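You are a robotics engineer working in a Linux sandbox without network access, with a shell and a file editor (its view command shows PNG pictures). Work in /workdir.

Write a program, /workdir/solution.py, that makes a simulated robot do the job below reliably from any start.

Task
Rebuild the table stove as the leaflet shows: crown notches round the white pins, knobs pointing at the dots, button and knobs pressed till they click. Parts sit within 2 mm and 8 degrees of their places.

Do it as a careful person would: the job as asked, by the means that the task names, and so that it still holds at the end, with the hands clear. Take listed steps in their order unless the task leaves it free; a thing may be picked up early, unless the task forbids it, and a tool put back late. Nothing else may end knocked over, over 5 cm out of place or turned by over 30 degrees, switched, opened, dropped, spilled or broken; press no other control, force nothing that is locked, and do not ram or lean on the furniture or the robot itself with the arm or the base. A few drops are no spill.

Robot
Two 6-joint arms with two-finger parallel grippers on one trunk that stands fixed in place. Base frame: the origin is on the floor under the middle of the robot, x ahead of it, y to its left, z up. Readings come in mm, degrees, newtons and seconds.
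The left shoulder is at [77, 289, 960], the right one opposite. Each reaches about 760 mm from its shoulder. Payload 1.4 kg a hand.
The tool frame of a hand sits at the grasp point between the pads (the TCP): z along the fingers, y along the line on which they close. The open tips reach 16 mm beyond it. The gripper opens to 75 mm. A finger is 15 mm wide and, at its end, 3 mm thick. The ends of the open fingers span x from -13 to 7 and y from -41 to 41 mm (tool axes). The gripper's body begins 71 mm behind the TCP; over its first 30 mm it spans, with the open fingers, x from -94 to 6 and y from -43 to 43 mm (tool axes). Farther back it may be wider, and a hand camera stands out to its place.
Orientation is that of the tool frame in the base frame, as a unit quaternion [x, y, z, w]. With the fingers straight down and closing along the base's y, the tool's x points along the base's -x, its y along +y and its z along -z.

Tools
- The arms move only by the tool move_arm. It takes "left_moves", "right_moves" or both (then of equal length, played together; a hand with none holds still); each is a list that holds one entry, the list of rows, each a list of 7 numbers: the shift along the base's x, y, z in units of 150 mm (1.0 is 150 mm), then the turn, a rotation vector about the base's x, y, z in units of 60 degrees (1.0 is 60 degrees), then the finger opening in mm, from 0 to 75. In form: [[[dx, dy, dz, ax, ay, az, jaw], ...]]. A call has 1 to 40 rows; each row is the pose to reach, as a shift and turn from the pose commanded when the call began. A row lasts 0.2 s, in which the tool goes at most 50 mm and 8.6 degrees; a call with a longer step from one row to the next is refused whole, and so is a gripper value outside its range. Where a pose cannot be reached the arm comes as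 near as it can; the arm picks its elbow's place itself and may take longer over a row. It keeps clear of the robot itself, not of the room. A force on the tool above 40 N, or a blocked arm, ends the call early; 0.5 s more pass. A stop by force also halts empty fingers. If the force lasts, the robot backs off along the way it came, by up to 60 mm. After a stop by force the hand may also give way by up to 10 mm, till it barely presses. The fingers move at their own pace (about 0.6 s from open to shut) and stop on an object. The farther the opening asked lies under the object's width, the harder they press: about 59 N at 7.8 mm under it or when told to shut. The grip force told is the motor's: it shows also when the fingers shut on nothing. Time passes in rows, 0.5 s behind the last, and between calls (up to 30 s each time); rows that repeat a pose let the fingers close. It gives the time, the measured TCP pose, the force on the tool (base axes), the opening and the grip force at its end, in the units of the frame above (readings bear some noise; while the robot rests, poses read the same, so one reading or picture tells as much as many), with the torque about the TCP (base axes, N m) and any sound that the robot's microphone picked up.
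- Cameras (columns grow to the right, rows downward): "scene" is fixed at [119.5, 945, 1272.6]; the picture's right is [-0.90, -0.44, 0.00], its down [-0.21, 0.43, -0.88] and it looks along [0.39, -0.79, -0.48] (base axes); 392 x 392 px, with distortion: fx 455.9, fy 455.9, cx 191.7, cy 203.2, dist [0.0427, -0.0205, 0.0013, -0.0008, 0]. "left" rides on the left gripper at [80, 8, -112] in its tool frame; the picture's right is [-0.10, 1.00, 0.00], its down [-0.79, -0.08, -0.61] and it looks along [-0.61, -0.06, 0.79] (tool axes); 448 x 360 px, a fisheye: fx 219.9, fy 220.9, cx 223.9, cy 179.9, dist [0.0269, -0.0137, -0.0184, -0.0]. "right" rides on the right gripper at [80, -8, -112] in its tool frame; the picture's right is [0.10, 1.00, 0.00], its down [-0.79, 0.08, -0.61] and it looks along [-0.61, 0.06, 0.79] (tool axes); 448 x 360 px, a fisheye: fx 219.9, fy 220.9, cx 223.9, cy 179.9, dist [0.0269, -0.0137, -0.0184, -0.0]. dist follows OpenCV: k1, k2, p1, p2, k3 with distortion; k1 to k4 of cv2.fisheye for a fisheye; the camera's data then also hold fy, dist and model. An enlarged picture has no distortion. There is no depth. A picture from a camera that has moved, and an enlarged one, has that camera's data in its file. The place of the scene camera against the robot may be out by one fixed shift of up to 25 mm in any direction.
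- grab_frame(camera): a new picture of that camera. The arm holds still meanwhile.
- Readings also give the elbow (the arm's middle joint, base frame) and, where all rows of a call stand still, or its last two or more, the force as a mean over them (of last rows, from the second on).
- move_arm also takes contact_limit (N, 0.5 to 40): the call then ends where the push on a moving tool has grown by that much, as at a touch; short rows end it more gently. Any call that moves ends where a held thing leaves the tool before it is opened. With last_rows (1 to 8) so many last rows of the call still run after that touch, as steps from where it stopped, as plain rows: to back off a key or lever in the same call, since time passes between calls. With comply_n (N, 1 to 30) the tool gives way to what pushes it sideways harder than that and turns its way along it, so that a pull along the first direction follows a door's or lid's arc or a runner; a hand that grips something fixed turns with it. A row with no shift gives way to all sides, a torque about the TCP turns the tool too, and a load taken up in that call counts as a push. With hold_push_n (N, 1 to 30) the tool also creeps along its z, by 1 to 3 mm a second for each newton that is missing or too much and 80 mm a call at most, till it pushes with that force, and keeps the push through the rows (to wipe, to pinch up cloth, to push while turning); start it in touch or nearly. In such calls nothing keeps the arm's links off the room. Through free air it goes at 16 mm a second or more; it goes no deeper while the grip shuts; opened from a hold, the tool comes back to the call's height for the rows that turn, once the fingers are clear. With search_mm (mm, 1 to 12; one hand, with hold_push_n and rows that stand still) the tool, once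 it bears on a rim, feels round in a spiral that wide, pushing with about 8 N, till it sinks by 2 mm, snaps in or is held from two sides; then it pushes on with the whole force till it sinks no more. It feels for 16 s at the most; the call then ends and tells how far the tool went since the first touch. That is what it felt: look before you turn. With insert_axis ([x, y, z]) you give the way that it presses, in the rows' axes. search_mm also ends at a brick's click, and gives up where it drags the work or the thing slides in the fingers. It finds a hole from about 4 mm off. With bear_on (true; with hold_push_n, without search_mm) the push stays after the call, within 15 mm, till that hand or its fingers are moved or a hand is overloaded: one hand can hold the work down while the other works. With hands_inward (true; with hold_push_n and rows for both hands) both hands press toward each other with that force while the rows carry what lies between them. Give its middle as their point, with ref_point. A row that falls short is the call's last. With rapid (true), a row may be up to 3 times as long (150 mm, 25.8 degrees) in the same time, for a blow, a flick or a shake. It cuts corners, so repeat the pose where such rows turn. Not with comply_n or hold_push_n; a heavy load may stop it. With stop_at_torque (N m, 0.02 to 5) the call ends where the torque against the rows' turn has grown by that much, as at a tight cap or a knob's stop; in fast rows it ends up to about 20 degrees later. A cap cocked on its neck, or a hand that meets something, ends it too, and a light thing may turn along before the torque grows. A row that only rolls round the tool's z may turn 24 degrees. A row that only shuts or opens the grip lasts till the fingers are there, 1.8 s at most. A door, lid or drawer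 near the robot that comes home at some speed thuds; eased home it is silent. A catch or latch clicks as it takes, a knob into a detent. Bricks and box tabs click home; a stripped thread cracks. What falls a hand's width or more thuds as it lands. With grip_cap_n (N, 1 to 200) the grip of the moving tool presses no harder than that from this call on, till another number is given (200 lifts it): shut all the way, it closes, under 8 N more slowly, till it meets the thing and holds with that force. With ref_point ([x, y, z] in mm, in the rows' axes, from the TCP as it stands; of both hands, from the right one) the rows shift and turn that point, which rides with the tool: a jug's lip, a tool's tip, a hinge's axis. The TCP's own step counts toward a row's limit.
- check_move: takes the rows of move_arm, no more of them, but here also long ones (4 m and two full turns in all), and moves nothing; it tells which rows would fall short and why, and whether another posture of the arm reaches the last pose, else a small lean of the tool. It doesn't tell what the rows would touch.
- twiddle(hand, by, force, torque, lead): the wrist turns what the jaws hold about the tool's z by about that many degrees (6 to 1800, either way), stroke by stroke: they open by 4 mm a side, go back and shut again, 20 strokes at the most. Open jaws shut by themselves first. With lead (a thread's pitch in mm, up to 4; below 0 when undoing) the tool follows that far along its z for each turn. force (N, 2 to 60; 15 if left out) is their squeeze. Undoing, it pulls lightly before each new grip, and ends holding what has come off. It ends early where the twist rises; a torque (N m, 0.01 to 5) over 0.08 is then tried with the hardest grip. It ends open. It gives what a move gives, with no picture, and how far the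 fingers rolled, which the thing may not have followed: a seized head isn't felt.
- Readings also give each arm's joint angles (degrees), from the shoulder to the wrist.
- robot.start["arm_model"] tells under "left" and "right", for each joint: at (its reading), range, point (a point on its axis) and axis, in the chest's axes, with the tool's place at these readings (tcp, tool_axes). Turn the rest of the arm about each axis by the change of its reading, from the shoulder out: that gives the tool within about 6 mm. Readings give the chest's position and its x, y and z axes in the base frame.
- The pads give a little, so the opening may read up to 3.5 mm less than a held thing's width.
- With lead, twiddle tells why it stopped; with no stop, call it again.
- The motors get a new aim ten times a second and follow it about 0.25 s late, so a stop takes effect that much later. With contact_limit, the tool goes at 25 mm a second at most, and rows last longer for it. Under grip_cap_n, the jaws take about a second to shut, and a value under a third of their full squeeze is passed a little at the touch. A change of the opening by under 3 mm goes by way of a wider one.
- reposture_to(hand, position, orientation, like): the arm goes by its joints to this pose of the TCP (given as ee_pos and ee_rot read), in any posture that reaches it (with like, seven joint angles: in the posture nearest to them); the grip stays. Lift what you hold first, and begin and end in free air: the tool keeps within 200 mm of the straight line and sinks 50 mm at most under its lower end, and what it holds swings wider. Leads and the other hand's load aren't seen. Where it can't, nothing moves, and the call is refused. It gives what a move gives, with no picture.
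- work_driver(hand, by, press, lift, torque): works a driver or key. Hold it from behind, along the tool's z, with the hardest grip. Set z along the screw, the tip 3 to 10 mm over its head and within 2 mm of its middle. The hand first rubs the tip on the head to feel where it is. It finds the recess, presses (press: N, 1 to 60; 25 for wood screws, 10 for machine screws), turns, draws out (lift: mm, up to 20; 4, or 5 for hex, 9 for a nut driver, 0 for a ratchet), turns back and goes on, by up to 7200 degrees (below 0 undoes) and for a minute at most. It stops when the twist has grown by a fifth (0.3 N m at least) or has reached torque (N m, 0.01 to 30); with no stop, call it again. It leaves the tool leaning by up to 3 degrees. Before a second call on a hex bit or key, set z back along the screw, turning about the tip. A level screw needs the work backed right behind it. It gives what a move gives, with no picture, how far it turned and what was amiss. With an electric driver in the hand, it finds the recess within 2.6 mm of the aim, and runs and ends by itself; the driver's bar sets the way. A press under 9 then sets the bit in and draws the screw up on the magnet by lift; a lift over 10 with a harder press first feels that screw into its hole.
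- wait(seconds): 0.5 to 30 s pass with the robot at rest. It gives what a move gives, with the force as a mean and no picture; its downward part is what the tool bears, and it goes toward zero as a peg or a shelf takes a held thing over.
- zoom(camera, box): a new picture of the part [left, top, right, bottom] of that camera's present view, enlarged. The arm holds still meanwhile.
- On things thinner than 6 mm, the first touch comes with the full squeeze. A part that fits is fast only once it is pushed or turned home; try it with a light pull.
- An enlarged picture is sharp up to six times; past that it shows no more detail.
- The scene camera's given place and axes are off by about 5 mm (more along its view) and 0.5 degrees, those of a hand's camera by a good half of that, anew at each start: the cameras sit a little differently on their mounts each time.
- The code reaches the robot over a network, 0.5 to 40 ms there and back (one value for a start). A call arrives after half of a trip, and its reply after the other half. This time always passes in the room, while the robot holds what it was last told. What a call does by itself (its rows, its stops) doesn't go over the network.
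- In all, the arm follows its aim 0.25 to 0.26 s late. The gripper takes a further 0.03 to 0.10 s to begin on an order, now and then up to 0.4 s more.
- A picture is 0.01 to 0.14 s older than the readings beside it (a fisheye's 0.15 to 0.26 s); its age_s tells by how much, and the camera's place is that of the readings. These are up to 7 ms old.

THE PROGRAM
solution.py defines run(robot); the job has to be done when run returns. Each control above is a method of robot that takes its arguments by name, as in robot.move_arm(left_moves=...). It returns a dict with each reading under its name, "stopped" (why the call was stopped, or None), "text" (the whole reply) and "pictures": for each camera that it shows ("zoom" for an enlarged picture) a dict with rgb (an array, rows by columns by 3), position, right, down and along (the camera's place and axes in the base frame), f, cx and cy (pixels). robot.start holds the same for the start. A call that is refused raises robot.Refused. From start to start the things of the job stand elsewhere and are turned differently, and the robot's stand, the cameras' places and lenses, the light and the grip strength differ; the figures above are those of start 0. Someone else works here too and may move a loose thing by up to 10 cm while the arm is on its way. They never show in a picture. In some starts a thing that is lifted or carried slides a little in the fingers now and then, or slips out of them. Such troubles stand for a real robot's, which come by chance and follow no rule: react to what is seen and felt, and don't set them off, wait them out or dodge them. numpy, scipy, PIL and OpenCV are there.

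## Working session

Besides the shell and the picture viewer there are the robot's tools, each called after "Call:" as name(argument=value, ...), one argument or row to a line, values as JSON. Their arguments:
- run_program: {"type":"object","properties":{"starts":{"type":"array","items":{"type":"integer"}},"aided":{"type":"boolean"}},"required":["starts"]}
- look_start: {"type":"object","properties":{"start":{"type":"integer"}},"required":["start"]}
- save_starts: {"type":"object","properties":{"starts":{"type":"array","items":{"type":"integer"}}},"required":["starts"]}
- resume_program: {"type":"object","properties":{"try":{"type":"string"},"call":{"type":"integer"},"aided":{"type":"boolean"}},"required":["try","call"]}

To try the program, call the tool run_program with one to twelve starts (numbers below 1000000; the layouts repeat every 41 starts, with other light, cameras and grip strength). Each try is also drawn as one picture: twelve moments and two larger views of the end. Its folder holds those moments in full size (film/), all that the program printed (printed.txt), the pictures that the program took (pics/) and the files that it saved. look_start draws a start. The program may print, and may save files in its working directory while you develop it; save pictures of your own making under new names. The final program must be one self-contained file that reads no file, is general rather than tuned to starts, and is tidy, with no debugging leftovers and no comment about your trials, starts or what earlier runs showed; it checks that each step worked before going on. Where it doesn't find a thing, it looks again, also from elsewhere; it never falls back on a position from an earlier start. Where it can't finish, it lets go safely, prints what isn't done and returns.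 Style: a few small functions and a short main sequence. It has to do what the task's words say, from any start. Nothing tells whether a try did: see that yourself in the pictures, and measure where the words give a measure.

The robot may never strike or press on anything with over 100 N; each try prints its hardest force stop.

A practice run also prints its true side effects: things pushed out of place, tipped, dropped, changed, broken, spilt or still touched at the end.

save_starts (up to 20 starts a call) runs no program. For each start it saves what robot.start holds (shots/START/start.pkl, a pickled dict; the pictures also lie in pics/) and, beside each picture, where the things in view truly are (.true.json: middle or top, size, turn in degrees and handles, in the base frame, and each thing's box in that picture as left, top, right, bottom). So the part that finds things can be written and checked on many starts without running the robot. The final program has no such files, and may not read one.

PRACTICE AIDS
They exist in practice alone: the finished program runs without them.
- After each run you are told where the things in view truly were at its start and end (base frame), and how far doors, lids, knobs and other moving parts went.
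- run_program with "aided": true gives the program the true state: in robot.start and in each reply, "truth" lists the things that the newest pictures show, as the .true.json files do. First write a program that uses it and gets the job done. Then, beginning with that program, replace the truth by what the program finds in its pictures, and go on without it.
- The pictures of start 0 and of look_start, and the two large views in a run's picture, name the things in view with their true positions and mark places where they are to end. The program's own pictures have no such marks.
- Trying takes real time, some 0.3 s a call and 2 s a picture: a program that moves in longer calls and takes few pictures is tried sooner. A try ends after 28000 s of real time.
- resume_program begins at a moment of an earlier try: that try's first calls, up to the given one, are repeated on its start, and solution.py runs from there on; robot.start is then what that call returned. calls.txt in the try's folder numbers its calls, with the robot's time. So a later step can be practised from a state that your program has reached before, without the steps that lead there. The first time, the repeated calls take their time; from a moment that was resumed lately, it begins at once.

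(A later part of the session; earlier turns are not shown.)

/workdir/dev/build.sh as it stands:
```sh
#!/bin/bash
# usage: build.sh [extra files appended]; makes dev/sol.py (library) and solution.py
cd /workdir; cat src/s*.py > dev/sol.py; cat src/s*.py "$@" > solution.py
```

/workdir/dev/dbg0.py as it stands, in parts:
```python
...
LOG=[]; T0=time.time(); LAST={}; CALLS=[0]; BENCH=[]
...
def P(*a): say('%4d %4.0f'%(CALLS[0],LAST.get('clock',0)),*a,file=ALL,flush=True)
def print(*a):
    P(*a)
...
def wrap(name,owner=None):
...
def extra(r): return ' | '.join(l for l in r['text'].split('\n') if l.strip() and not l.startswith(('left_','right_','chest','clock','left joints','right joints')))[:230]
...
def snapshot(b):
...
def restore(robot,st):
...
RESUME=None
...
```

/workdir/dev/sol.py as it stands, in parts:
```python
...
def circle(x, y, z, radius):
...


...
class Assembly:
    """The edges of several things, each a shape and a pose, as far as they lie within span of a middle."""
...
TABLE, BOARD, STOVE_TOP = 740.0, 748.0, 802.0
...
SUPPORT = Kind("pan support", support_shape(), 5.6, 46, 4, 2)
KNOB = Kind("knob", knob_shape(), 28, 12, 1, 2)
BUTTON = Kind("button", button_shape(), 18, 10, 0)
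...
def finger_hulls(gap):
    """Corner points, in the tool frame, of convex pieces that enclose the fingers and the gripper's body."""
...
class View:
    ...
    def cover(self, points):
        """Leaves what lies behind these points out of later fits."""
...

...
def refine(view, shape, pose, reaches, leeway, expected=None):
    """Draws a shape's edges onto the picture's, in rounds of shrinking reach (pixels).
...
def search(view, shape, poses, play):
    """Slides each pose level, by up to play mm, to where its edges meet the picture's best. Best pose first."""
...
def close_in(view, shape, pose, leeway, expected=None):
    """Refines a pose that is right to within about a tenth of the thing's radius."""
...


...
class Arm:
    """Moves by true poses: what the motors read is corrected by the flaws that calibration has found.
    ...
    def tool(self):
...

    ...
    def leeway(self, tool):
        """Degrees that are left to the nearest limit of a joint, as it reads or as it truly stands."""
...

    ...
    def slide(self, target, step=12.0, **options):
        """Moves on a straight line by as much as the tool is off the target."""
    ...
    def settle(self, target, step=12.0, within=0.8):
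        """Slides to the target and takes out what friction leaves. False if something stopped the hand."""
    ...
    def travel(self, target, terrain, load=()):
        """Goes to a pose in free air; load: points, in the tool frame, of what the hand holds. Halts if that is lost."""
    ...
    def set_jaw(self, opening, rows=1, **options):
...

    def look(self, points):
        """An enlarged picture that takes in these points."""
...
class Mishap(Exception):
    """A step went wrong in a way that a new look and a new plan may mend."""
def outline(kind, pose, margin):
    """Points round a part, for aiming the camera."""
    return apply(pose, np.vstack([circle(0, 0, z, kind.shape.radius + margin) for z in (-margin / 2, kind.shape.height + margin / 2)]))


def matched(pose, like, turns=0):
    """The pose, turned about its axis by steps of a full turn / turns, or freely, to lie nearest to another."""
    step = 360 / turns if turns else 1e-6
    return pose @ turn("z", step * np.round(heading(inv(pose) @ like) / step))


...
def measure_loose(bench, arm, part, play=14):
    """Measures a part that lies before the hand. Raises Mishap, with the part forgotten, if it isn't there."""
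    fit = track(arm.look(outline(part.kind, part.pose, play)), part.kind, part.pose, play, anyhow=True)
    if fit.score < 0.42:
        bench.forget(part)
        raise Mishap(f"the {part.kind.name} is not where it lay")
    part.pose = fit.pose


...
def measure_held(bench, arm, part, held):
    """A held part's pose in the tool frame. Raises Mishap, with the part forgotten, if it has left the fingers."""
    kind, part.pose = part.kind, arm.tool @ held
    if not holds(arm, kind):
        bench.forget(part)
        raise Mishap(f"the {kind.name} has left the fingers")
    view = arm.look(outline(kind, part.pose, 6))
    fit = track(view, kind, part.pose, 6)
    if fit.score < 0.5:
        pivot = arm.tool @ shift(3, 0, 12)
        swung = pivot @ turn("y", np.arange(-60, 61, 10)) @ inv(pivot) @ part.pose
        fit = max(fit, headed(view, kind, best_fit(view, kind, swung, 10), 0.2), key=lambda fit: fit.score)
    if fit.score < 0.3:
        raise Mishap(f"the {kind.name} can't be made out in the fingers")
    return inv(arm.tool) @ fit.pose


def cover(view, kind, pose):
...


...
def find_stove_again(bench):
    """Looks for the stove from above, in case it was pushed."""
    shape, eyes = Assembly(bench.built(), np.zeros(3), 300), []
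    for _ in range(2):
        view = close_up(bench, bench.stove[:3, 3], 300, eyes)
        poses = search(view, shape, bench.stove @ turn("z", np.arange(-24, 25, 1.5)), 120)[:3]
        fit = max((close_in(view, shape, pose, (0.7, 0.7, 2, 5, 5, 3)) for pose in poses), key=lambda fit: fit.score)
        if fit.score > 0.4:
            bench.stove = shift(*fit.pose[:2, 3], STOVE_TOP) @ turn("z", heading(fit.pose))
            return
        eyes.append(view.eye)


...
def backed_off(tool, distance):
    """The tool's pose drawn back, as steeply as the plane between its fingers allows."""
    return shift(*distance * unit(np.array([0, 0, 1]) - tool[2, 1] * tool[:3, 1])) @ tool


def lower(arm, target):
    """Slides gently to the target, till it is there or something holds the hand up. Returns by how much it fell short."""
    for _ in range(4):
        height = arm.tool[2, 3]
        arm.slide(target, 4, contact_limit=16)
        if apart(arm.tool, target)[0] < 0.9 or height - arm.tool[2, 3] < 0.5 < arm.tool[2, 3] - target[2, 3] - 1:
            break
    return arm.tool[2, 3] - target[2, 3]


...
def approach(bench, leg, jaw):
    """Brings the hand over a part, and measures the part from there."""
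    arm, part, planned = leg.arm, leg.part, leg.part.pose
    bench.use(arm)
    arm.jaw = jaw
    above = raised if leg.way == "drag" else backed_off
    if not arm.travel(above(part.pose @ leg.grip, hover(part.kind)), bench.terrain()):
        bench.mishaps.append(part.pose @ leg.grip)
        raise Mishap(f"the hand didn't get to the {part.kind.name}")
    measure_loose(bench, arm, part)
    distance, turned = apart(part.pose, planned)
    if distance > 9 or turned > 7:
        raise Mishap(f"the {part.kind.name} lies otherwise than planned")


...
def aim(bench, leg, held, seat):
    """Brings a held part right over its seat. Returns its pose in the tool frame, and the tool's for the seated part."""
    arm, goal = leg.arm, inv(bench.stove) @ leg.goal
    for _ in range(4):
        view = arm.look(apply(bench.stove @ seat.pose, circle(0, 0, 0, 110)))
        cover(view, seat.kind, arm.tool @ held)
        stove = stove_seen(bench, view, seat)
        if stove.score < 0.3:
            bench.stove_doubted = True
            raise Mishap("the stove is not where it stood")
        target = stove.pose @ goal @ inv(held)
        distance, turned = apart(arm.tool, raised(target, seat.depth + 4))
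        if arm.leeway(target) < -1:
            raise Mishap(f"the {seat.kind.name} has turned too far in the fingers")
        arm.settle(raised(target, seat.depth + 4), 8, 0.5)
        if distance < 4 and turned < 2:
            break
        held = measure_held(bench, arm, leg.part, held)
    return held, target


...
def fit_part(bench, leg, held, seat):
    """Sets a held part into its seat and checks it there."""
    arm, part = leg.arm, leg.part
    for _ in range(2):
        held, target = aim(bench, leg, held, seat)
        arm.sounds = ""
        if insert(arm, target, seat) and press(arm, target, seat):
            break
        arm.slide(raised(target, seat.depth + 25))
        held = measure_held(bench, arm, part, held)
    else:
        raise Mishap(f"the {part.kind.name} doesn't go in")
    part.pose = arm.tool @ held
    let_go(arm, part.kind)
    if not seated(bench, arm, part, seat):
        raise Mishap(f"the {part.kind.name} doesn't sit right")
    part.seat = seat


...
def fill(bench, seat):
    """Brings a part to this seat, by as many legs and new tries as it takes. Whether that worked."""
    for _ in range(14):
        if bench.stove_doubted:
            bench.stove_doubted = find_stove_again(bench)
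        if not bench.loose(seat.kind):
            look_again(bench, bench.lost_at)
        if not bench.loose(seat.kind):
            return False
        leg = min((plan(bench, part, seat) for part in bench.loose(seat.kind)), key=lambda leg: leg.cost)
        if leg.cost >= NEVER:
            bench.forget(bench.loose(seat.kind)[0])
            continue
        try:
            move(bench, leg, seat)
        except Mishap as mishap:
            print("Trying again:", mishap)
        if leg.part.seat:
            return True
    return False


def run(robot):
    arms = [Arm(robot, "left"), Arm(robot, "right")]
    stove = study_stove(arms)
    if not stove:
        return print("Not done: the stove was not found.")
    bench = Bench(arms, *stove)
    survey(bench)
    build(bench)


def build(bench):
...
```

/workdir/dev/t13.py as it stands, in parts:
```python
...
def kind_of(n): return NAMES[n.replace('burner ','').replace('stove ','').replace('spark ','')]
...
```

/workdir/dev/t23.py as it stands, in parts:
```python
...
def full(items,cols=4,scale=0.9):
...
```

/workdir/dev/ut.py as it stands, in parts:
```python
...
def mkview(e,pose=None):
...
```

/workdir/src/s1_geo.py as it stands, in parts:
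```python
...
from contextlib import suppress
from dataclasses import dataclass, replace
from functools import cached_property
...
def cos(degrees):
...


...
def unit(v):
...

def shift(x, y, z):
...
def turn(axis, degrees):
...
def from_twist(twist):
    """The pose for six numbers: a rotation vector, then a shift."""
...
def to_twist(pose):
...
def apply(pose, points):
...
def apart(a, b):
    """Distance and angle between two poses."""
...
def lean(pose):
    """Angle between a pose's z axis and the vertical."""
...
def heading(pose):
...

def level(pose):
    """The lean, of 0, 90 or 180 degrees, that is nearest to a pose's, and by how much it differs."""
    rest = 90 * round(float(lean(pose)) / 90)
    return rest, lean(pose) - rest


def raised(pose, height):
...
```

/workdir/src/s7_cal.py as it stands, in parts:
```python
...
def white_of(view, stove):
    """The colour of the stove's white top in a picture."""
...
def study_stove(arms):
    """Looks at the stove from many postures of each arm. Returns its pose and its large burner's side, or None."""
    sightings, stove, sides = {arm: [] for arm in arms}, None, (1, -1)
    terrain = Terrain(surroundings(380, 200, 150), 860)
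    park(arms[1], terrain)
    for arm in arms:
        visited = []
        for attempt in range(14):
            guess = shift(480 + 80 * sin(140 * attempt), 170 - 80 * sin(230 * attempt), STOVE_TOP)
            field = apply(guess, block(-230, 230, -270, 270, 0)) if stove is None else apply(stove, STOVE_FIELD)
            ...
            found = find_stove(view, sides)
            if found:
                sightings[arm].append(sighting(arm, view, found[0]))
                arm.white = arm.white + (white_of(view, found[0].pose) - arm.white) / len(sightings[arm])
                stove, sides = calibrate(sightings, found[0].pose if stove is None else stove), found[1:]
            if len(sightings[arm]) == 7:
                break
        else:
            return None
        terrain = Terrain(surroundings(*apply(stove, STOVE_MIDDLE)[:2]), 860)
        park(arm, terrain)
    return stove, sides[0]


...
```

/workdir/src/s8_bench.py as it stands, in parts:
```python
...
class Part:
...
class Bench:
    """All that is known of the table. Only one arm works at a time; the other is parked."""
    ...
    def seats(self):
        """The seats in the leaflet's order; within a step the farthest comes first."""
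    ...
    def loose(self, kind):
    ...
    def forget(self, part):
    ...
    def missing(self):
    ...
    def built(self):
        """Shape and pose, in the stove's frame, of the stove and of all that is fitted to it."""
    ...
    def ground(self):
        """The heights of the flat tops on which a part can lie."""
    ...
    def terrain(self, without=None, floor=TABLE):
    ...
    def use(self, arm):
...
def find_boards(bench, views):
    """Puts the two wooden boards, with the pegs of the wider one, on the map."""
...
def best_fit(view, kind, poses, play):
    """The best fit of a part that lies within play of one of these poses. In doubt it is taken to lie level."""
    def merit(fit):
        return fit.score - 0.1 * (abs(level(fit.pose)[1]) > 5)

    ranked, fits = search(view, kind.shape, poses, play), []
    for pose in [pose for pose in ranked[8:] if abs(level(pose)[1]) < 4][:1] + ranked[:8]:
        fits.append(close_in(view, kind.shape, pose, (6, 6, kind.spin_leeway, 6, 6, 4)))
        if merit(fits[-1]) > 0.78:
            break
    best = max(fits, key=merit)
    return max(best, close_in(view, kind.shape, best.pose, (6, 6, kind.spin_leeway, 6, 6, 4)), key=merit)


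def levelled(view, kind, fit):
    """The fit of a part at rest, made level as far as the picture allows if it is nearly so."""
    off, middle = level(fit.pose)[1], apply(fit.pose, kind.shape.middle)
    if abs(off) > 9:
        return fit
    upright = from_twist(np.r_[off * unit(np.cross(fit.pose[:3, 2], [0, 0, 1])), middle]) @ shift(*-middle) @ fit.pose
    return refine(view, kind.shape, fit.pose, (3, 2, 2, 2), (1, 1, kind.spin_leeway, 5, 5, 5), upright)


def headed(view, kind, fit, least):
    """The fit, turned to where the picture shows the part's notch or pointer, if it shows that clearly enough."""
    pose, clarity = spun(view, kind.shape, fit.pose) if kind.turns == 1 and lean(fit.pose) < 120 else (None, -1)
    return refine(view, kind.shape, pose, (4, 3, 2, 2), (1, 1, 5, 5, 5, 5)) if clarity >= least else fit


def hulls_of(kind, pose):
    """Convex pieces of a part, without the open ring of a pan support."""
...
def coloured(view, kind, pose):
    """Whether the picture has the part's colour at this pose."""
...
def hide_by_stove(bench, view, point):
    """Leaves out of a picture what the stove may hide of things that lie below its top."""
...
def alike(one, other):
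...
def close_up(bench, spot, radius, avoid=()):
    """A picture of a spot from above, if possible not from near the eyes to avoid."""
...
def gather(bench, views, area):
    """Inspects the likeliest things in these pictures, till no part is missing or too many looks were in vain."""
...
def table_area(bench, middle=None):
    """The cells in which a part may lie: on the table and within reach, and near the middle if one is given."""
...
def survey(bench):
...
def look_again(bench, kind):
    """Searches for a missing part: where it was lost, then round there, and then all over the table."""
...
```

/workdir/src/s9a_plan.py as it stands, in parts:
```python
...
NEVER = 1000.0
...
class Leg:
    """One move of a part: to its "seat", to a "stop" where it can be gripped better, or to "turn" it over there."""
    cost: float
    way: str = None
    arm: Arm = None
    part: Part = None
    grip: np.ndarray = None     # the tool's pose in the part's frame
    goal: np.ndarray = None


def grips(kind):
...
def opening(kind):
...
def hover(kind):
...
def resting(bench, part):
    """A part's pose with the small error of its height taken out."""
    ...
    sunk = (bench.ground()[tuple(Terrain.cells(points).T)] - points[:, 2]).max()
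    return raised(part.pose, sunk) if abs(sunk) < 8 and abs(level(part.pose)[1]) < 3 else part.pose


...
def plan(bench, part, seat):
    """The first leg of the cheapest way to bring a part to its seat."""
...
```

```bash
cd /workdir; cat dev/dbg0.py dev/ut.py dev/st.py dev/t17.py; echo ------; cat dev/t20.py dev/t23.py; ls runs | tail -30
```

```text
# ---- development hooks
import pickle, time, traceback, os, re
np.set_printoptions(precision=2, suppress=True, linewidth=170)
LOG=[]; T0=time.time(); LAST={}; CALLS=[0]; BENCH=[]
ALL=open('all.txt','w'); say=print
def P(*a): say('%4d %4.0f'%(CALLS[0],LAST.get('clock',0)),*a,file=ALL,flush=True)
def print(*a):
    P(*a)
    if not str(a[0]).startswith('  '): say(CALLS[0],*a)
def wrap(name,owner=None):
    def deco(f):
        old=getattr(owner,name) if owner else globals()[name]
        new=lambda *a,**k:f(old,*a,**k)
        setattr(owner,name,new) if owner else globals().__setitem__(name,new)
    return deco
class Spy:
    def __init__(s,r): s.r=r; s.start=r.start; s.Refused=r.Refused
    def __getattr__(s,n):
        def f(**k):
            o=getattr(s.r,n)(**k); CALLS[0]+=1; LAST.update(o); return o
        return f
@wrap('look',Arm)
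def _(old,self,points):
    v=old(self,points); v.n=len(LOG); v.tool=self.tool
    LOG.append(dict(kind='look',side=self.side,rgb=v.rgb,f=v.focal,c=v.centre,pose=v.pose.copy(),reading=self.reading.copy(),gap=self.gap,flaws=self.flaws.copy(),mount=self.mount,tool=self.tool,tag=traceback.extract_stack()[-3].name,fits=[],call=CALLS[0])); return v
def extra(r): return ' | '.join(l for l in r['text'].split('\n') if l.strip() and not l.startswith(('left_','right_','chest','clock','left joints','right joints')))[:230]
@wrap('play',Arm)
def _(old,self,readings,**o):
    r=old(self,readings,**o); d=apart(self.reading,readings[-1]); x=extra(r)
    if r['stopped'] or d[0]>12 or 'hold_push_n' in o or re.search('reach|short|sound|click|thud|heard',x): P('  move',self.side[0],{k:v for k,v in o.items() if k!='insert_axis'},np.array(d),'z %.1f'%self.tool[2,3],'F',self.force,x)
    return r
@wrap('find_stove')
def _(old,view,sides=(1,-1)):
    r=old(view,sides)
    if not r: P('no stove in',view.n)
    return r
def note(view,kind,fit): LOG[view.n]['fits'].append((kind.name,fit.pose,fit.score))
@wrap('track')
def _(old,view,kind,pose,play,**k):
    f=old(view,kind,pose,play,**k); note(view,kind,f); P('  v%d'%view.n,LOG[view.n]['tag'],'%.2f'%f.score,to_twist(inv(pose)@f.pose).round(1)); return f
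@wrap('stove_seen')
def _(old,bench,view,seat):
    f=old(bench,view,seat); LOG[view.n]['fits'].append(('stove',f.pose,f.score)); LOG[view.n].update(built=[(p.kind.name,p.seat.pose) for p in bench.parts if p.seat],large=bench.large_side,seat=seat.pose,stove=bench.stove)
    P('  v%d'%view.n,'stove %.2f'%f.score,to_twist(inv(bench.stove@seat.pose)@f.pose@seat.pose).round(1)); return f
@wrap('identify')
def _(old,bench,view,spot,kinds):
    p=old(bench,view,spot,kinds); LOG[view.n]['spot']=spot
    if p: f=refine(view,p.kind.shape,p.pose,(2,),(1,)*6); note(view,p.kind,f)
    P('v%d'%view.n,spot.round(),*((p.kind.name,'%.2f'%f.score,p.pose[:3,3].round(),'tilt %.0f'%lean(p.pose)) if p else ('nothing',))); return p
@wrap('move')
def _(old,bench,leg,seat):
    P('LEG',leg.way,leg.part.kind.name,leg.arm.side,'cost %.1f tilt %.0f'%(leg.cost,180-lean(leg.grip)),leg.part.pose[:3,3].round(),'->',leg.goal[:3,3].round()); old(bench,leg,seat)
@wrap('pick')
def _(old,bench,leg):
    h=old(bench,leg); P('  gap %.1f'%leg.arm.gap,'off',to_twist(leg.grip@h).round(1)); return h
@wrap('press')
def _(old,arm,target,seat):
    n=CALLS[0]; r=old(arm,target,seat); P('  press',r,'calls',CALLS[0]-n,(arm.tool-target)[:3,3].round(1),'F',arm.force); return r
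@wrap('lower')
def _(old,arm,target,*a):
    s=old(arm,target,*a); P('  lower short %.1f'%s,(arm.tool-target)[:2,3].round(1),'F',arm.force); return s
@wrap('insert')
def _(old,arm,target,seat):
    n=CALLS[0]; r=old(arm,target,seat); P('  insert',r,'calls',CALLS[0]-n,(arm.tool-target)[:3,3].round(1),'F',arm.force); return r
def snapshot(b):
    ar=[dict(flaws=a.flaws,jaw=a.jaw,aim=a.aim,mount=a.mount,fisheye={k:(v if k!='rgb' else np.zeros((360,448,0))) for k,v in a.fisheye.items()}) for a in b.arms]
    return dict(kind='state',call=CALLS[0],arms=ar,stove=b.stove,home=b.home,large=b.large_side,boards=list(b.boards),pegs=list(b.pegs),working=b.arms.index(b.working) if b.working else None,
                parts=[(p.kind.name,p.pose,p.seat.pose if p.seat else None) for p in b.parts])
def restore(robot,st):
    arms=[]
    for side,d in zip(('left','right'),st['arms']):
        a=Arm.__new__(Arm); a.robot,a.side=robot,side; a.foot=np.array([60.,300. if side=='left' else -300.,960.]); a.__dict__.update(d); a.sounds=''; arms.append(a)
        if robot: a.note(robot.start)
        else: a.reading=a.aim; a.gap=a.jaw
    b=Bench(arms,st['stove'],st['large']); b.home,b.boards,b.pegs=st['home'],st['boards'],st['pegs']; b.working=None if st['working'] is None else arms[st['working']]
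    K={k.name:k for k in KINDS}; seats=b.seats()
    b.parts=[Part(K[n],p,None if s is None else min((t for t in seats if t.kind is K[n]),key=lambda t:norm(t.pose-s))) for n,p,s in st['parts']]
    return b
@wrap('plan')
def _(old,bench,part,seat):
    LOG.append(snapshot(bench)); return old(bench,part,seat)
@wrap('survey')
def _(old,bench):
    P('stove',bench.home.round(1),'%.1f'%heading(bench.stove),bench.large_side,'c',[a.flaws[16:].round() for a in bench.arms]); old(bench)
RESUME=None
@wrap('run')
def _(old,robot):
    robot=Spy(robot)
    try:
        if RESUME: CALLS[0]=RESUME['call']; build(restore(robot,RESUME))
        else: old(robot)
    except Exception: print(traceback.format_exc()[-900:])
    finally:
        pickle.dump(LOG,open('log.pkl','wb')); print('END calls',CALLS[0],'pics',sum(e['kind']=='look' for e in LOG),'real %.0f cpu %.0f'%(time.time()-T0,time.process_time()))
from sol import *
import pickle,sys,time,glob
from mont import mont
np.set_printoptions(precision=2, suppress=True, linewidth=170)
def load(run): return pickle.load(open(f'/workdir/runs/{run}/log.pkl','rb'))
def mkview(e,pose=None):
    v=View(dict(rgb=e['rgb'],f=e['f'],cx=e['c'][0],cy=e['c'][1]),e['pose'] if pose is None else pose)
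    tool=v.pose@inv(e['pose'])@e['tool']
    for h in finger_hulls(e['gap']): v.cover(apply(tool,h))
    return v
def draw(v,shape,pose,scale=2,col=(255,0,255),im=None):
    if im is None: im=cv2.resize(v.rgb[...,::-1],None,fx=scale,fy=scale,interpolation=cv2.INTER_CUBIC)
    px=v.project(apply(pose,shape.edges(apply(inv(pose),v.eye))[:,:3]))
    for u in px[v.shows(px)]:
        u=np.round((u+.5)*scale-.5).astype(int); im[u[1]-(scale>1.5):u[1]+1+(scale>1.5),u[0]-(scale>1.5):u[0]+1+(scale>1.5)]=col
        if scale<=1.5: pass
    return im
def crop(im,v,pts,scale,size=600):
    px=(v.project(pts)+.5)*scale; c=(px.min(0)+px.max(0))/2; h=max((px.max(0)-px.min(0)).max()/2*1.1,20)
    return cv2.resize(cv2.getRectSubPix(im,(int(2*h),int(2*h)),tuple(np.round(c).tolist())),(size,size),interpolation=cv2.INTER_NEAREST if 2*h<size else cv2.INTER_AREA)
from ut import *
src=open('/workdir/dev/dbg0.py').read()
exec(src[src.index('def restore'):src.index("@wrap('plan')")])
def state(run,call):
    return restore(None,[e for e in load(run) if e['kind']=='state' and e['call']<=call][-1])
# offline planning on the true layouts
from ut import *
from t13 import kind_of
from t11 import fake_arms
TR=pickle.load(open('truths.pkl','rb'))
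def fake_bench(s):
    T=TR[s]; arms=fake_arms(f'start{s}'); st=[t for t in T if t['name']=='table stove'][0]
    for a in arms: a.flaws[0]=1e-6
    S=shift(*st['centre'][:2],STOVE_TOP)@turn('z',st['yaw']+90)@shift(17,0,0); b=Bench(arms,S,1)
    bb=[t for t in T if t['name']=='burner board'] or [dict(centre=[st['centre'][0]-25,st['centre'][1]-326],yaw=-90)]
    sb=[t for t in T if t['name']=='support board'] or [dict(centre=[st['centre'][0]-15,st['centre'][1]+300],yaw=-90)]
    for t,x,y in ((bb[0],145,110),(sb[0],160,85)):
        P=shift(*t['centre'][:2],748)@turn('z',t['yaw']+90); b.boards.append(apply(P,block(-x,x,-y,y,0)))
        if x==145: b.pegs=[apply(P,circle(0,o,7.5,r)) for o,r in ((76,19),(-76,14))]
    G=Terrain(b.boards+b.pegs)
    for t in T:
        if any(w in t['name'] for w in('board','table','leaflet')): continue
        k=kind_of(t['name']); ds=np.arange(0,360,10.); P=shift(*t['centre'])@turn('z',ds)@turn('y',t['tilt'])@turn('z',t['yaw']+90-ds)@shift(*-k.shape.middle)
        pts=apply(P,k.shape.points); d=(G.heights[tuple(np.moveaxis(G.cells(pts),-1,0))]-pts[...,2]); P=P[np.clip(d,0,None).sum(1).argmin()]
        if t['tilt']>60 and s==27: P=shift(*t['centre'])@turn('z',90)@turn('y',90)@shift(*-k.shape.middle)
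        b.parts.append(Part(k,P))
    return b
if __name__=='__main__':
  for s in map(int,sys.argv[1:]):
    b=fake_bench(s); out=[]; t=time.time()
    for seat in b.seats():
        txt=seat.kind.name.split()[-1][:4]+':'
        if not b.loose(seat.kind): continue
        for n in range(5):
            leg=min((plan(b,p,seat) for p in b.loose(seat.kind)),key=lambda l:l.cost)
            if leg.cost>=NEVER: txt+='FAIL'; b.parts.remove(b.loose(seat.kind)[0]); break
            txt+='%s%d/%d'%(leg.arm.side[0].upper(),180-lean(leg.grip),leg.cost)+{'seat':'','stop':'>','drag':'~'}[leg.way]; leg.part.pose=leg.goal
            if leg.way=='seat': leg.part.seat=seat; break
        out.append(txt)
    print(s,' '.join(out),'%.0fs'%(time.time()-t),flush=True)
------
from ut import *
K={k.name:k for k in KINDS}
def show(run,idx,scale=4,size=620,cols=2,raw=True):
    L=load(run); ims=[]
    for i in idx:
        e=L[i]; v=mkview(e); f=[f for f in e['fits'] if f[0]!='stove'][-1]; sh=K[f[0]].shape
        pts=apply(f[1],sh.points)
        if raw: ims.append(crop(cv2.resize(v.rgb[...,::-1],None,fx=scale,fy=scale,interpolation=cv2.INTER_CUBIC),v,pts,scale,size))
        ims.append(crop(draw(v,sh,f[1],scale),v,pts,scale,size))
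    mont(ims,'/workdir/v/m.png',cols)
if __name__=='__main__': show(sys.argv[1],list(map(int,sys.argv[2:])),cols=4,size=450)
def both(run,idx,cols=3,scale=1.4):
    L=load(run); ims=[]
    for i in idx:
        e=L[i]; v=mkview(e); im=cv2.resize(v.rgb[...,::-1],None,fx=scale,fy=scale,interpolation=cv2.INTER_CUBIC)
        for f in e['fits']:
            if f[0]=='stove':
                sh=Assembly([(STOVE_SHAPES[e['large']],np.eye(4))]+[(K[n].shape,p) for n,p in e['built']],e['seat'][:3,3],130); im=draw(v,sh,f[1],scale,(0,255,0),im)
            else: im=draw(v,K[f[0]].shape,f[1],scale,im=im)
        ims.append(im)
    mont(ims,'/workdir/v/m.png',cols,1,[str(i) for i in idx])
from ut import *
K={k.name:k for k in KINDS}
def full(items,cols=4,scale=0.9):
    ims=[];tags=[]
    for run,i in items:
        e=load(run)[i]; v=mkview(e); im=cv2.resize(v.rgb[...,::-1],None,fx=scale,fy=scale,interpolation=cv2.INTER_CUBIC)
        for f in e['fits']:
            if f[0]!='stove': im=draw(v,K[f[0]].shape,f[1],scale,im=im)
        ims.append(im);tags.append(run[4:]+' %d'%i)
    mont(ims,'/workdir/v/m.png',cols,1,tags)
002_start1
003_start11
004_start8
006_start26
007_start26
008_start1
008_start27
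009_start26
009_start8
010_start8
011_start19
011_start26
012_start1
012_start14
012_start26
012_start27
013_start26
014_start26
015_start4
015_start9
016_start4
017_start0
017_start1
017_start18
017_start19
017_start26
017_start27
017_start4
017_start9
```

```bash
cd /workdir; cat > src/s9b_act.py <<'EOF'


# ---------------------------------------------------------------- measuring from close by

def outline(kind, pose, margin):
    """Points round a part, for aiming the camera."""
    return apply(pose, np.vstack([circle(0, 0, z, kind.shape.radius + margin) for z in (-margin / 2, kind.shape.height + margin / 2)]))


def matched(pose, like, turns=0):
    """The pose, turned about its axis by steps of a full turn / turns, or freely, to lie nearest to another."""
    step = 360 / turns if turns else 1e-6
    return pose @ turn("z", step * np.round(heading(inv(pose) @ like) / step))


def track(view, kind, pose, play, axis=None):
    """Fits a part that should lie within play of a pose, and level unless its axis is given."""
    fit = close_in(view, kind.shape, pose, (4, 4, kind.spin_leeway, 3, 3, 3))
    if fit.score < 0.72:
        tilts = from_twist(np.array([(a, b, 0, 0, 0, 0) for a in (0, -9, 9) for b in (0, -9, 9)], float))
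        fit = max(fit, best_fit(view, kind, pose @ tilts, play), key=lambda fit: fit.score)
    fit.pose = matched(fit.pose, pose, kind.turns * (kind.turns > 1))
    return headed(view, kind, steadied(view, kind, fit, axis), 0.2)


def measure_loose(bench, arm, part):
    """Measures a part that lies before the hand. Raises Mishap, with the part forgotten, if it isn't there."""
    view = arm.look(outline(part.kind, part.pose, 14))
    hide_by_stove(bench, view, apply(part.pose, part.kind.shape.middle))
    fit = track(view, part.kind, part.pose, 14)
    if fit.score < (0.42 if coloured(view, part.kind, fit.pose) else 0.65):
        bench.forget(part)
        raise Mishap(f"the {part.kind.name} is not where it lay")
    part.pose = fit.pose


def holds(arm, kind):
    return arm.jaw == 0 and max(0.5 * kind.shape.height * (kind is not SUPPORT), 1.2) < arm.gap < kind.width + 12


def measure_held(leg):
    """Measures how a part lies in the fingers."""
    arm, kind = leg.arm, leg.part.kind
    if not holds(arm, kind):
        raise Dropped
    view = arm.look(outline(kind, arm.tool @ leg.held, 6))
    pose, pivot = arm.tool @ leg.held, arm.tool @ shift(3, 0, 12)
    fit = track(view, kind, pose, 6, pose[:3, 2])
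    if fit.score < 0.5:
        swung = pivot @ turn("y", np.arange(-60, 61, 10)) @ inv(pivot) @ pose
        fit = max(fit, headed(view, kind, best_fit(view, kind, swung, 10), 0.2), key=lambda fit: fit.score)
    if fit.score < 0.3:
        raise Mishap(f"the {kind.name} can't be made out in the fingers")
    leg.held = inv(arm.tool) @ fit.pose


def stove_seen(bench, arm, seat, pose):
    """The fit of the stove, with all that is on it, round a seat whose part has this pose."""
    view = arm.look(apply(bench.stove @ seat.pose, circle(0, 0, 0, 110)))
    view.cover(hulls_of(seat.kind, pose))
    shape, fits = Assembly(bench.built(), seat.pose[:3, 3], 220), []
    for play in (3, 6, 12):
        fits.append(close_in(view, shape, search(view, shape, bench.stove[None], play)[0], (0.7, 0.7, 1, 4, 4, 3), bench.stove))
        if fits[-1].score > 0.6:
            break
    return max(fits, key=lambda fit: fit.score)


def find_stove_again(bench):
    """Looks for the stove from above, in case it was pushed."""
    shape, eyes = Assembly(bench.built(), np.zeros(3), 300), []
    for _ in range(2):
        view = close_up(bench, bench.stove[:3, 3], 300, eyes)
        poses = search(view, shape, bench.stove @ turn("z", np.arange(-24, 25, 1.5)), 120)[:3]
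        fit = max((close_in(view, shape, pose, (0.7, 0.7, 2, 5, 5, 3)) for pose in poses), key=lambda fit: fit.score)
        if fit.score > 0.4:
            bench.stove = shift(*fit.pose[:2, 3], STOVE_TOP) @ turn("z", heading(fit.pose))
            break
        eyes.append(view.eye)
    bench.stove_doubted = False


def misplacement(bench, arm, part, seat):
    """How far a part that was let go lies off its seat, as a share of what the pictures' errors allow."""
    kind, view = part.kind, arm.look(outline(part.kind, part.pose, 12))
    fit = track(view, kind, part.pose, 8)
    goal = stove_seen(bench, arm, seat, fit.pose).pose @ seat.pose
    turned = to_twist(inv(goal) @ matched(fit.pose, goal, kind.turns))
    off, ray = apply(fit.pose, kind.shape.middle) - apply(goal, kind.shape.middle), unit(view.eye - goal[:3, 3])
    return np.array([norm(turned[:2]) / 6, abs(turned[2]) / 6, norm(np.cross(off, ray)) / 2.8, abs(off @ ray) / 5, 0.3 / (fit.score + 0.01)])


# ---------------------------------------------------------------- picking up and setting down

def backed_off(tool, distance):
    """The tool's pose drawn back, as steeply as the plane between its fingers allows."""
    return shift(*distance * unit(np.array([0, 0, 1]) - tool[2, 1] * tool[:3, 1])) @ tool


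def lower(arm, target):
    """Slides gently to the target, till it is there or something holds the hand up. Returns by how much it fell short."""
    for _ in range(4):
        height = arm.tool[2, 3]
        arm.slide(target, 4, contact_limit=16)
        if apart(arm.tool, target)[0] < 0.9 or height - arm.tool[2, 3] < 0.5 < arm.tool[2, 3] - target[2, 3] - 1:
            break
    return arm.tool[2, 3] - target[2, 3]


def let_go(leg):
    """Opens the fingers and draws the hand back."""
    arm, part = leg.arm, leg.part
    if leg.held is not None:
        part.pose, leg.held = arm.tool @ leg.held, None
    arm.set_jaw(max(opening(part.kind), arm.gap + 8), 2)
    arm.slide(backed_off(arm.tool, hover(part.kind)))


def approach(bench, leg):
    """Brings the open fingers just over a part, measuring the part on the way."""
    arm, part, planned = leg.arm, leg.part, leg.part.pose
    bench.use(arm)
    arm.jaw = opening(part.kind)
    if not arm.travel(backed_off(part.pose @ leg.grip, hover(part.kind)), bench.terrain()):
        raise Mishap(f"the hand didn't get to the {part.kind.name}")
    measure_loose(bench, arm, part)
    distance, turned = apart(part.pose, planned)
    if distance > 9 or turned > 7:
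        return False
    arm.settle(backed_off(part.pose @ leg.grip, 24))
    if part.kind is not SUPPORT:
        measure_loose(bench, arm, part)
    return arm.settle(backed_off(part.pose @ leg.grip, 21))


def pick(leg):
    """Grips and lifts the part under the fingers."""
    arm, part = leg.arm, leg.part
    if lower(arm, part.pose @ leg.grip) < 2.5:
        arm.set_jaw(0)
    leg.held = inv(arm.tool) @ part.pose
    if not holds(arm, part.kind):
        raise Mishap(f"the fingers missed the {part.kind.name}")
    arm.slide(raised(arm.tool, hover(part.kind)))
    if not holds(arm, part.kind):
        raise Dropped


def carry(bench, leg, height):
    """Takes a held part to some height over its goal, and measures it there."""
    load = apply(leg.held, leg.part.kind.shape.points[::5])
    arrived = leg.arm.travel(raised(leg.goal, height) @ inv(leg.held), bench.terrain(without=leg.part), load)
    measure_held(leg)
    if not arrived:
        raise Mishap(f"the hand didn't get there with the {leg.part.kind.name}")


def set_down(leg):
    """Lowers a held part till it bears on the ground at its goal."""
    leg.arm.settle(raised(leg.goal, 8) @ inv(leg.held))
    leg.arm.slide(raised(leg.goal, -4) @ inv(leg.held), 3)


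def put_back(bench, leg, origin):
    """Takes a part that is still held to where it came from."""
    leg.goal = origin
    leg.arm.slide(raised(leg.arm.tool, 30))
    with suppress(Mishap):
        carry(bench, leg, 45)
    if holds(leg.arm, leg.part.kind):
        set_down(leg)


# ---------------------------------------------------------------- fitting parts to the stove

def aim(bench, leg, seat):
    """Brings a held part right over its seat. Returns the tool's pose for the seated part."""
    arm, goal = leg.arm, inv(bench.stove) @ leg.goal
    for _ in range(4):
        stove = stove_seen(bench, arm, seat, arm.tool @ leg.held)
        if stove.score < 0.3:
            bench.stove_doubted = True
            raise Mishap("the stove is not where it stood")
        target = stove.pose @ goal @ inv(leg.held)
        distance, turned = apart(arm.tool, raised(target, seat.depth + 4))
        if arm.leeway(target) < -1:
            raise Mishap(f"the {seat.kind.name} has turned too far in the fingers")
        arm.settle(raised(target, seat.depth + 4), 8, 0.5)
        if distance < 4 and turned < 2:
            break
        measure_held(leg)
    return target


def insert(arm, target, seat):
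    """Lowers a part by 9 mm from the rim of its seat; where it catches, tries all round. Whether it went in."""
    above = arm.aim
    for x, y, _ in np.vstack([np.zeros(3), circle(0, 0, 0, 1.7)[::3], circle(0, 0, 0, 3.2)[1::2]]):
        if x or y:
            arm.settle(shift(x, y, seat.depth + 3) @ target, 4, 0.6)
        arm.slide(shift(x, y, seat.depth - 9) @ target, 2.5)
        if arm.tool[2, 3] - target[2, 3] < seat.depth - 3.3:
            return True
        arm.play(np.array([above] * 2))
    return False


def press(arm, target, seat):
    """Pushes an inserted part home, a knob or the button till it snaps in, and eases off. Whether that worked."""
    flush, snaps = raised(arm.aim, 9 - seat.depth), seat.kind in (KNOB, BUTTON)

    def home():
        return "snap" in arm.sounds or "click" in arm.sounds if snaps else arm.tool[2, 3] - target[2, 3] < 1.5

    for beyond in (6, 11, 18, 26) if snaps else (4, 9):
        if not home():
            arm.play(raised(flush, np.linspace((arm.aim - flush)[2, 3], -beyond, 5)[[1, 2, 3, 4, 4]]))
    done = home()
    arm.play(raised(flush, np.full(2, -2)))
    return done


def fit_part(bench, leg, seat):
    """Sets a held part into its seat and checks it there."""
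    arm, part = leg.arm, leg.part
    for _ in range(2):
        target, arm.sounds = aim(bench, leg, seat), ""
        if insert(arm, target, seat) and press(arm, target, seat):
            break
        arm.slide(raised(target, seat.depth + 25))
        measure_held(leg)
    else:
        raise Mishap(f"the {part.kind.name} doesn't go in")
    let_go(leg)
    if misplacement(bench, arm, part, seat).max() > 1:
        bench.forget(part)
        raise Mishap(f"the {part.kind.name} doesn't sit right")
    part.seat = seat


def move(bench, leg, seat):
    """Carries out a leg. After a mishap the hand is empty, and a part that it has touched is forgotten."""
    part, grip_tried = leg.part, leg.part.pose @ leg.grip
    try:
        if not approach(bench, leg):
            return
        origin = part.pose
        pick(leg)
        grip_tried = leg.goal @ leg.grip
        carry(bench, leg, seat.depth + 25 if leg.way == "seat" else 45)
        if leg.way == "seat":
            return fit_part(bench, leg, seat)
        set_down(leg)
        let_go(leg)
        if leg.way == "turn":
            bench.forget(part)
    except Mishap:
        bench.mishaps.append(grip_tried)
        if leg.held is not None:
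            with suppress(Mishap):
                if holds(leg.arm, part.kind):
                    put_back(bench, leg, origin)
            let_go(leg)
            bench.forget(part)
        raise


def fill(bench, seat):
    """Brings a part to this seat, by as many legs and new tries as it takes. Whether that worked."""
    for _ in range(16):
        try:
            if bench.stove_doubted:
                find_stove_again(bench)
            if seat.kind in bench.missing():
                look_again(bench, seat.kind)
            leg = min((plan(bench, part, seat) for part in bench.loose(seat.kind)), key=lambda leg: leg.cost, default=None)
            if not leg:
                return False
            if leg.cost >= NEVER:
                bench.forget(leg.part)
                raise Mishap(f"no grip was found for the {seat.kind.name}")
            move(bench, leg, seat)
            if leg.part.seat:
                return True
        except Mishap as mishap:
            print("Trying again:", mishap)
    return False


def run(robot):
    arms = [Arm(robot, "left"), Arm(robot, "right")]
    try:
        bench = Bench(arms, *study_stove(arms))
        survey(bench)
        to_do = bench.seats()
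        while to_do and fill(bench, to_do[0]):
            to_do.pop(0)
        bench.use(None)
        print("Not done: " + ", ".join(seat.kind.name for seat in to_do) if to_do else "The stove is rebuilt.")
    except Mishap as mishap:
        print("The stove is not rebuilt:", mishap)
EOF
python - <<'EOF'
import re
def sub(f,a,b,n=1):
    s=open(f).read(); assert s.count(a)>=1,(f,a); open(f,'w').write(s.replace(a,b) if n==0 else s.replace(a,b,n))
sub('src/s1_geo.py','''def level(pose):
    """The lean, of 0, 90 or 180 degrees, that is nearest to a pose's, and by how much it differs."""
    rest = 90 * round(float(lean(pose)) / 90)
    return rest, lean(pose) - rest
''','''def slant(pose):
    """By how much a pose's z axis is off the vertical or the horizontal."""
    return abs((lean(pose) + 45) % 90 - 45)
''')
sub('src/s1_geo.py','from dataclasses import dataclass, replace','from dataclasses import dataclass')
sub('src/s8_bench.py','(abs(level(fit.pose)[1]) > 5)','(slant(fit.pose) > 5)')
sub('src/s8_bench.py','abs(level(pose)[1]) < 4','slant(pose) < 4')
s=open('src/s8_bench.py').read()
a=s.index('def levelled'); b=s.index('def headed')
s=s[:a]+'''def steadied(view, kind, fit, axis=None):
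    """The fit, drawn as far as the picture allows toward an axis that is near its own; by default, a level one."""
    own, middle = fit.pose[:3, 2], apply(fit.pose, kind.shape.middle)
    axis = unit(own * ([1, 1, 0] if abs(own[2]) < 0.7 else [0, 0, 1])) if axis is None else axis
    if own @ axis < cos(9):
        return fit
    expected = from_twist(np.r_[np.degrees(np.cross(own, axis)), middle]) @ shift(*-middle) @ fit.pose
    return refine(view, kind.shape, fit.pose, (3, 2, 2, 2), (1, 1, kind.spin_leeway, 5, 5, 5), expected)


'''+s[b:]
s=s.replace('levelled(view, kind, fit)','steadied(view, kind, fit)')
open('src/s8_bench.py','w').write(s)
sub('src/s9a_plan.py','abs(level(part.pose)[1]) < 3','slant(part.pose) < 3')
sub('src/s9a_plan.py','''    goal: np.ndarray = None
''','''    goal: np.ndarray = None
    held: np.ndarray = None     # the part's pose in the tool frame, from the grip till the fingers open
''')
sub('src/s7_cal.py','''        else:
            return None
''','''        else:
            raise Mishap("the stove was not found")
''')
sub('src/s7_cal.py',"Returns its pose and its large burner's side, or None.","Returns its pose and its large burner's side.")
# dev
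sub('dev/ut.py',"""e['pose'] if pose is None else pose)""","""e['pose'] if pose is None else pose,e.get('white',np.ones(3)) if white is None else white)""")
sub('dev/ut.py',"def mkview(e,pose=None):","def mkview(e,pose=None,white=None):")
sub('dev/ut.py',"    for h in finger_hulls(e['gap']): v.cover(apply(tool,h))","    v.cover([apply(tool,h) for h in finger_hulls(e['gap'])])")
sub('dev/t17.py',"'drag':'~'","'turn':'~'")
d='dev/dbg0.py'
sub(d,"fits=[],call=CALLS[0])); return v","fits=[],call=CALLS[0],white=self.white.copy())); VIEW[:]=[v]; return v")
sub(d,"BENCH=[]","BENCH=[]; VIEW=[]")
sub(d,"""def _(old,view,kind,pose,play,**k):
    f=old(view,kind,pose,play,**k); note""","""def _(old,view,kind,pose,play,*k):
    f=old(view,kind,pose,play,*k); LOG[view.n]['prior']=pose; note""")
sub(d,"""def _(old,bench,view,seat):
    f=old(bench,view,seat); ""","""def _(old,bench,arm,seat,pose):
    f=old(bench,arm,seat,pose); view=VIEW[0]; LOG[view.n]['part']=(seat.kind.name,pose); """)
sub(d,"""def _(old,bench,leg):
    h=old(bench,leg); P('  gap %.1f'%leg.arm.gap,'off',to_twist(leg.grip@h).round(1)); return h""","""def _(old,leg):
    try: old(leg)
    finally:
        if leg.held is not None: P('  gap %.1f'%leg.arm.gap,'off',to_twist(leg.grip@leg.held).round(1))
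@wrap('misplacement')
def _(old,bench,arm,part,seat):
    m=old(bench,arm,part,seat); P('  seated?',part.kind.name,m.round(2)); return m
@wrap('scan')
def _(old,bench,area):
    LOG.append(snapshot(bench)); v=old(bench,area); P('scan',len(v),'views',[k.name for k in bench.missing()][:3]); return v""")
sub(d,"dict(flaws=a.flaws,jaw","dict(white=a.white,flaws=a.flaws,jaw")
sub(d,"a.__dict__.update(d); a.sounds=''","a.white=np.ones(3); a.__dict__.update(d); a.sounds=''")
sub(d,"""        if RESUME: CALLS[0]=RESUME['call']; build(restore(robot,RESUME))
        else: old(robot)
""","""        old(robot)
""")
sub(d,"RESUME=None\n","")
sub(d,"p=old(bench,view,spot,kinds); LOG[view.n]['spot']=spot","LOG[view.n].update(spot=spot,kinds=[k.name for k in kinds],state=snapshot(bench)); p=old(bench,view,spot,kinds)")
sub(d,"    r=old(self,readings,**o); d=apart","    try: r=old(self,readings,**o)\n    except Mishap as m: P('  move raised',m,'z %.1f'%self.tool[2,3],'gap',self.gap,extra(LAST)); raise\n    d=apart")
EOF
dev/build.sh dev/dbg0.py; cp dev/src_017/* /tmp/ 2>/dev/null; python -m pyflakes dev/sol.py 2>&1 | head; cd dev; cat t11.py | head -20; grep -n "left the tool" -r ../runs/017*/all.txt | head -3
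```

```text
python3.13: No module named pyflakes
from ut import *
class R: pass
def fake_arms(run):
    r=R(); r.start=pickle.load(open(f'/workdir/shots/{run.split("start")[1]}/start.pkl','rb')); return [Arm(r,'left'),Arm(r,'right')]
if __name__=='__main__':
  for run in sys.argv[1:]:
    L=load(run); arms=fake_arms(run); sg={a:[] for a in arms}; ci=[i for i,e in enumerate(L) if e['kind']=='cal'][0]
    for e in L[:ci]:
        a=arms[e['side']=='right']; v=mkview(e); f=find_stove(v)
        if f: a.reading=e['reading']; sg[a].append(sighting(a,v,f[0]))
    t=time.time(); S=calibrate(sg,L[ci]['stove']); print(run,apply(S,STOVE_MIDDLE),heading(S),time.time()-t)
    for a in arms:
        q,P,W=map(np.array,zip(*sg[a])); tw=to_twist(inv(a.tool_at(q)@a.lens@P)@S); print(np.sqrt((tw**2).mean(0)),a.flaws)
    L[ci].update(stove=S,flaws=[a.flaws for a in arms])
    for e in L:
        if e['kind']=='look':
            a=arms[e['side']=='right']; a.reading=e['reading']; e.update(tool=a.tool,pose=a.tool@a.lens,flaws=a.flaws)
    pickle.dump(L,open(f'/workdir/runs/{run}/log.pkl','wb'))
../runs/017_start18/all.txt:56: 212  495   move l {} [2.55 0.05] z 818.0 F [ 1.2 -0.7 -0.8] stopped in row 5 (left hand): the held thing left the tool; the commanded pose is now the measured one
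../runs/017_start18/all.txt:165: 520  986   move l {} [26.89  9.76] z 906.1 F [-2.6  0.7  0. ] stopped in row 1 (left hand): the held thing left the tool; the commanded pose is now the measured one
../runs/017_start4/all.txt:70: 238  452   move r {} [354.09  60.71] z 815.7 F [ 1.7 -0.1 -0.4] stopped in row 3 (right hand): the held thing left the tool; the commanded pose is now the measured one
```

```bash
cd /workdir; grep -n "level(" src/*.py; grep -n "def steadied\|def slant\|held: np" src/*.py; dev/build.sh dev/dbg0.py; python -m py_compile solution.py && echo compiled; cd dev; timeout 550 python t17.py 0 1 27 19
```

```text
src/s1_geo.py:87:def slant(pose):
src/s8_bench.py:187:def steadied(view, kind, fit, axis=None):
src/s9a_plan.py:18:    held: np.ndarray = None     # the part's pose in the tool frame, from the grip till the fingers open
compiled
0 crow:R40/10>L19/1 crow:R40/6 ring:R14/4>L19/1 ring:R5/7>L30/3 cap:R14/6>L19/2 cap:R50/19 supp:L20/1 supp:L35/4 butt:R10/3>L5/0 knob:L10/0 knob:R5/4>R19/1 11s
1 crow:R25/2 crow:R10/3>L0/0 ring:R25/3 ring:R5/3>L5/0 cap:R24/4 cap:L19/1 supp:L10/0 supp:L20/1 knob:L5/0 butt:R54/15~L5/0 knob:L5/0 10s
27 crow:R25/2 crow:R19/5>L0/0 ring:R25/1 ring:L20/1 cap:L15/5 cap:L14/2 supp:L5/0 supp:L25/2 knob:R10/0 butt:R25/2 knob:R125/32~L59/15~L0/0 10s
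19 crow:R35/12>L35/4 crow:R40/6 ring:R5/8>L35/4 ring:R40/3 cap:R10/10>L35/6 cap:R50/16 supp:L30/3 supp:L40/5 knob:L30/3 butt:R5/3>L10/0 knob:R0/3>L5/0 15s
```

```bash
cd /workdir/dev; cat > t30.py <<'EOF'
# survey check on logged pictures: candidates by likeness, against the truth
from st import *
from t13 import kind_of
TR=pickle.load(open('truths.pkl','rb'))
def whites(L,b):
    return {s:np.mean([white_of(mkview(e,white=np.ones(3)),b.stove) for e in L if e['kind']=='look' and e['tag']=='study_stove' and e['side']==s][-4:],0) for s in('left','right')}
if __name__=='__main__':
  for run in sys.argv[1:]:
    L=load(run); first=[i for i,e in enumerate(L) if e['kind']=='state'][0]; b=restore(None,L[first]); W=whites(L,b); s=int(run.split('start')[1])
    T=[(kind_of(t['name']),np.array(t['centre'])) for t in TR[s] if not any(w in t['name'] for w in('board','table','leaflet'))]
    b.parts=[]; looks=[e for e in L[:first] if e['kind']=='look']
    tags=[e['tag'] for e in looks]; i0=tags.index('scan'); i1=tags.index('close_up')
    views=[mkview(e,white=W[e['side']]) for e in looks[i0:i1]]
    old=[x.mean(0) for x in b.boards]; b.boards,b.pegs=[],[]; area=table_area(b)&(b.ground()<STOVE_TOP); find_boards(b,views)
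    out=[]
    def fake(bench,spot,kind):
        c=[(norm(p[:2]-spot[:2]),k,p) for k,p in T if alike(k,kind) and k in bench.missing() and not any(norm(q.pose[:2,3]-p[:2])<1 for q in bench.parts)]
        d,k,p=min(c,key=lambda c:c[0],default=(99,None,None))
        out.append('%s%s'%(kind.name.split()[-1][:2],'%.0f'%d if d<26 else '-X(%d,%d)'%tuple(spot[:2])))
        if d<26: bench.parts.append(Part(k,shift(*p)@shift(*-k.shape.middle)))
        return d<26
    import sol; sol.inspect=fake; t=time.time(); gather(b,views,area)
    print(run,len(views),'boards',[round(norm(x.mean(0)-o)) for x,o in zip(b.boards,old)],' '.join(out),'MISSING',[k.name for k in b.missing()],'%.0fs'%(time.time()-t),flush=True)
EOF
(timeout 560 python t30.py 017_start0 017_start1 017_start4 017_start9 > o1.txt 2>&1 &  timeout 560 python t30.py 017_start18 017_start19 017_start26 017_start27 > o2.txt 2>&1; wait); cat o1.txt o2.txt
```

```text
017_start0 16 boards [2, 0] bu3 ca3 cr3 cr1 ri8 ri3 kn4 kn5 su2 ca11 su4 MISSING [] 24s
017_start1 22 boards [2, 0] ca6 ca2 bu10 ri5 cr1 kn2 ri1 cr4 su10 su10 kn-X(196,-262) kn5 MISSING [] 33s
017_start4 18 boards [0, 0] ca1 ca1 ri1 bu4 ri5 cr4 kn0 cr4 kn8 su2 su3 MISSING [] 25s
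017_start9 18 boards [0, 0] bu4 ri9 ca5 ri1 cr2 cr4 kn2 kn1 ca3 su4 su5 MISSING [] 24s
017_start18 18 boards [0, 0] bu6 ri7 ca5 kn3 cr6 cr8 ri4 kn2 ca15 su6 su8 MISSING [] 28s
017_start19 16 boards [2, 2] bu2 ri9 ri4 kn2 ca4 cr3 cr9 su3 ca13 su1 kn7 MISSING [] 23s
017_start26 18 boards [2, 0] ri7 bu8 cr6 cr2 kn19 ri9 ca5 kn1 kn6 su7 su4 MISSING [] 25s
017_start27 18 boards [0, 3] bu6 ca3 ca5 kn2 cr4 ri4 ri10 cr4 su13 su12 kn-X(194,-268) kn-X(324,-188) kn-X(194,-2) kn-X(742,-528) kn-X(192,-164) kn2 MISSING [] 27s
```

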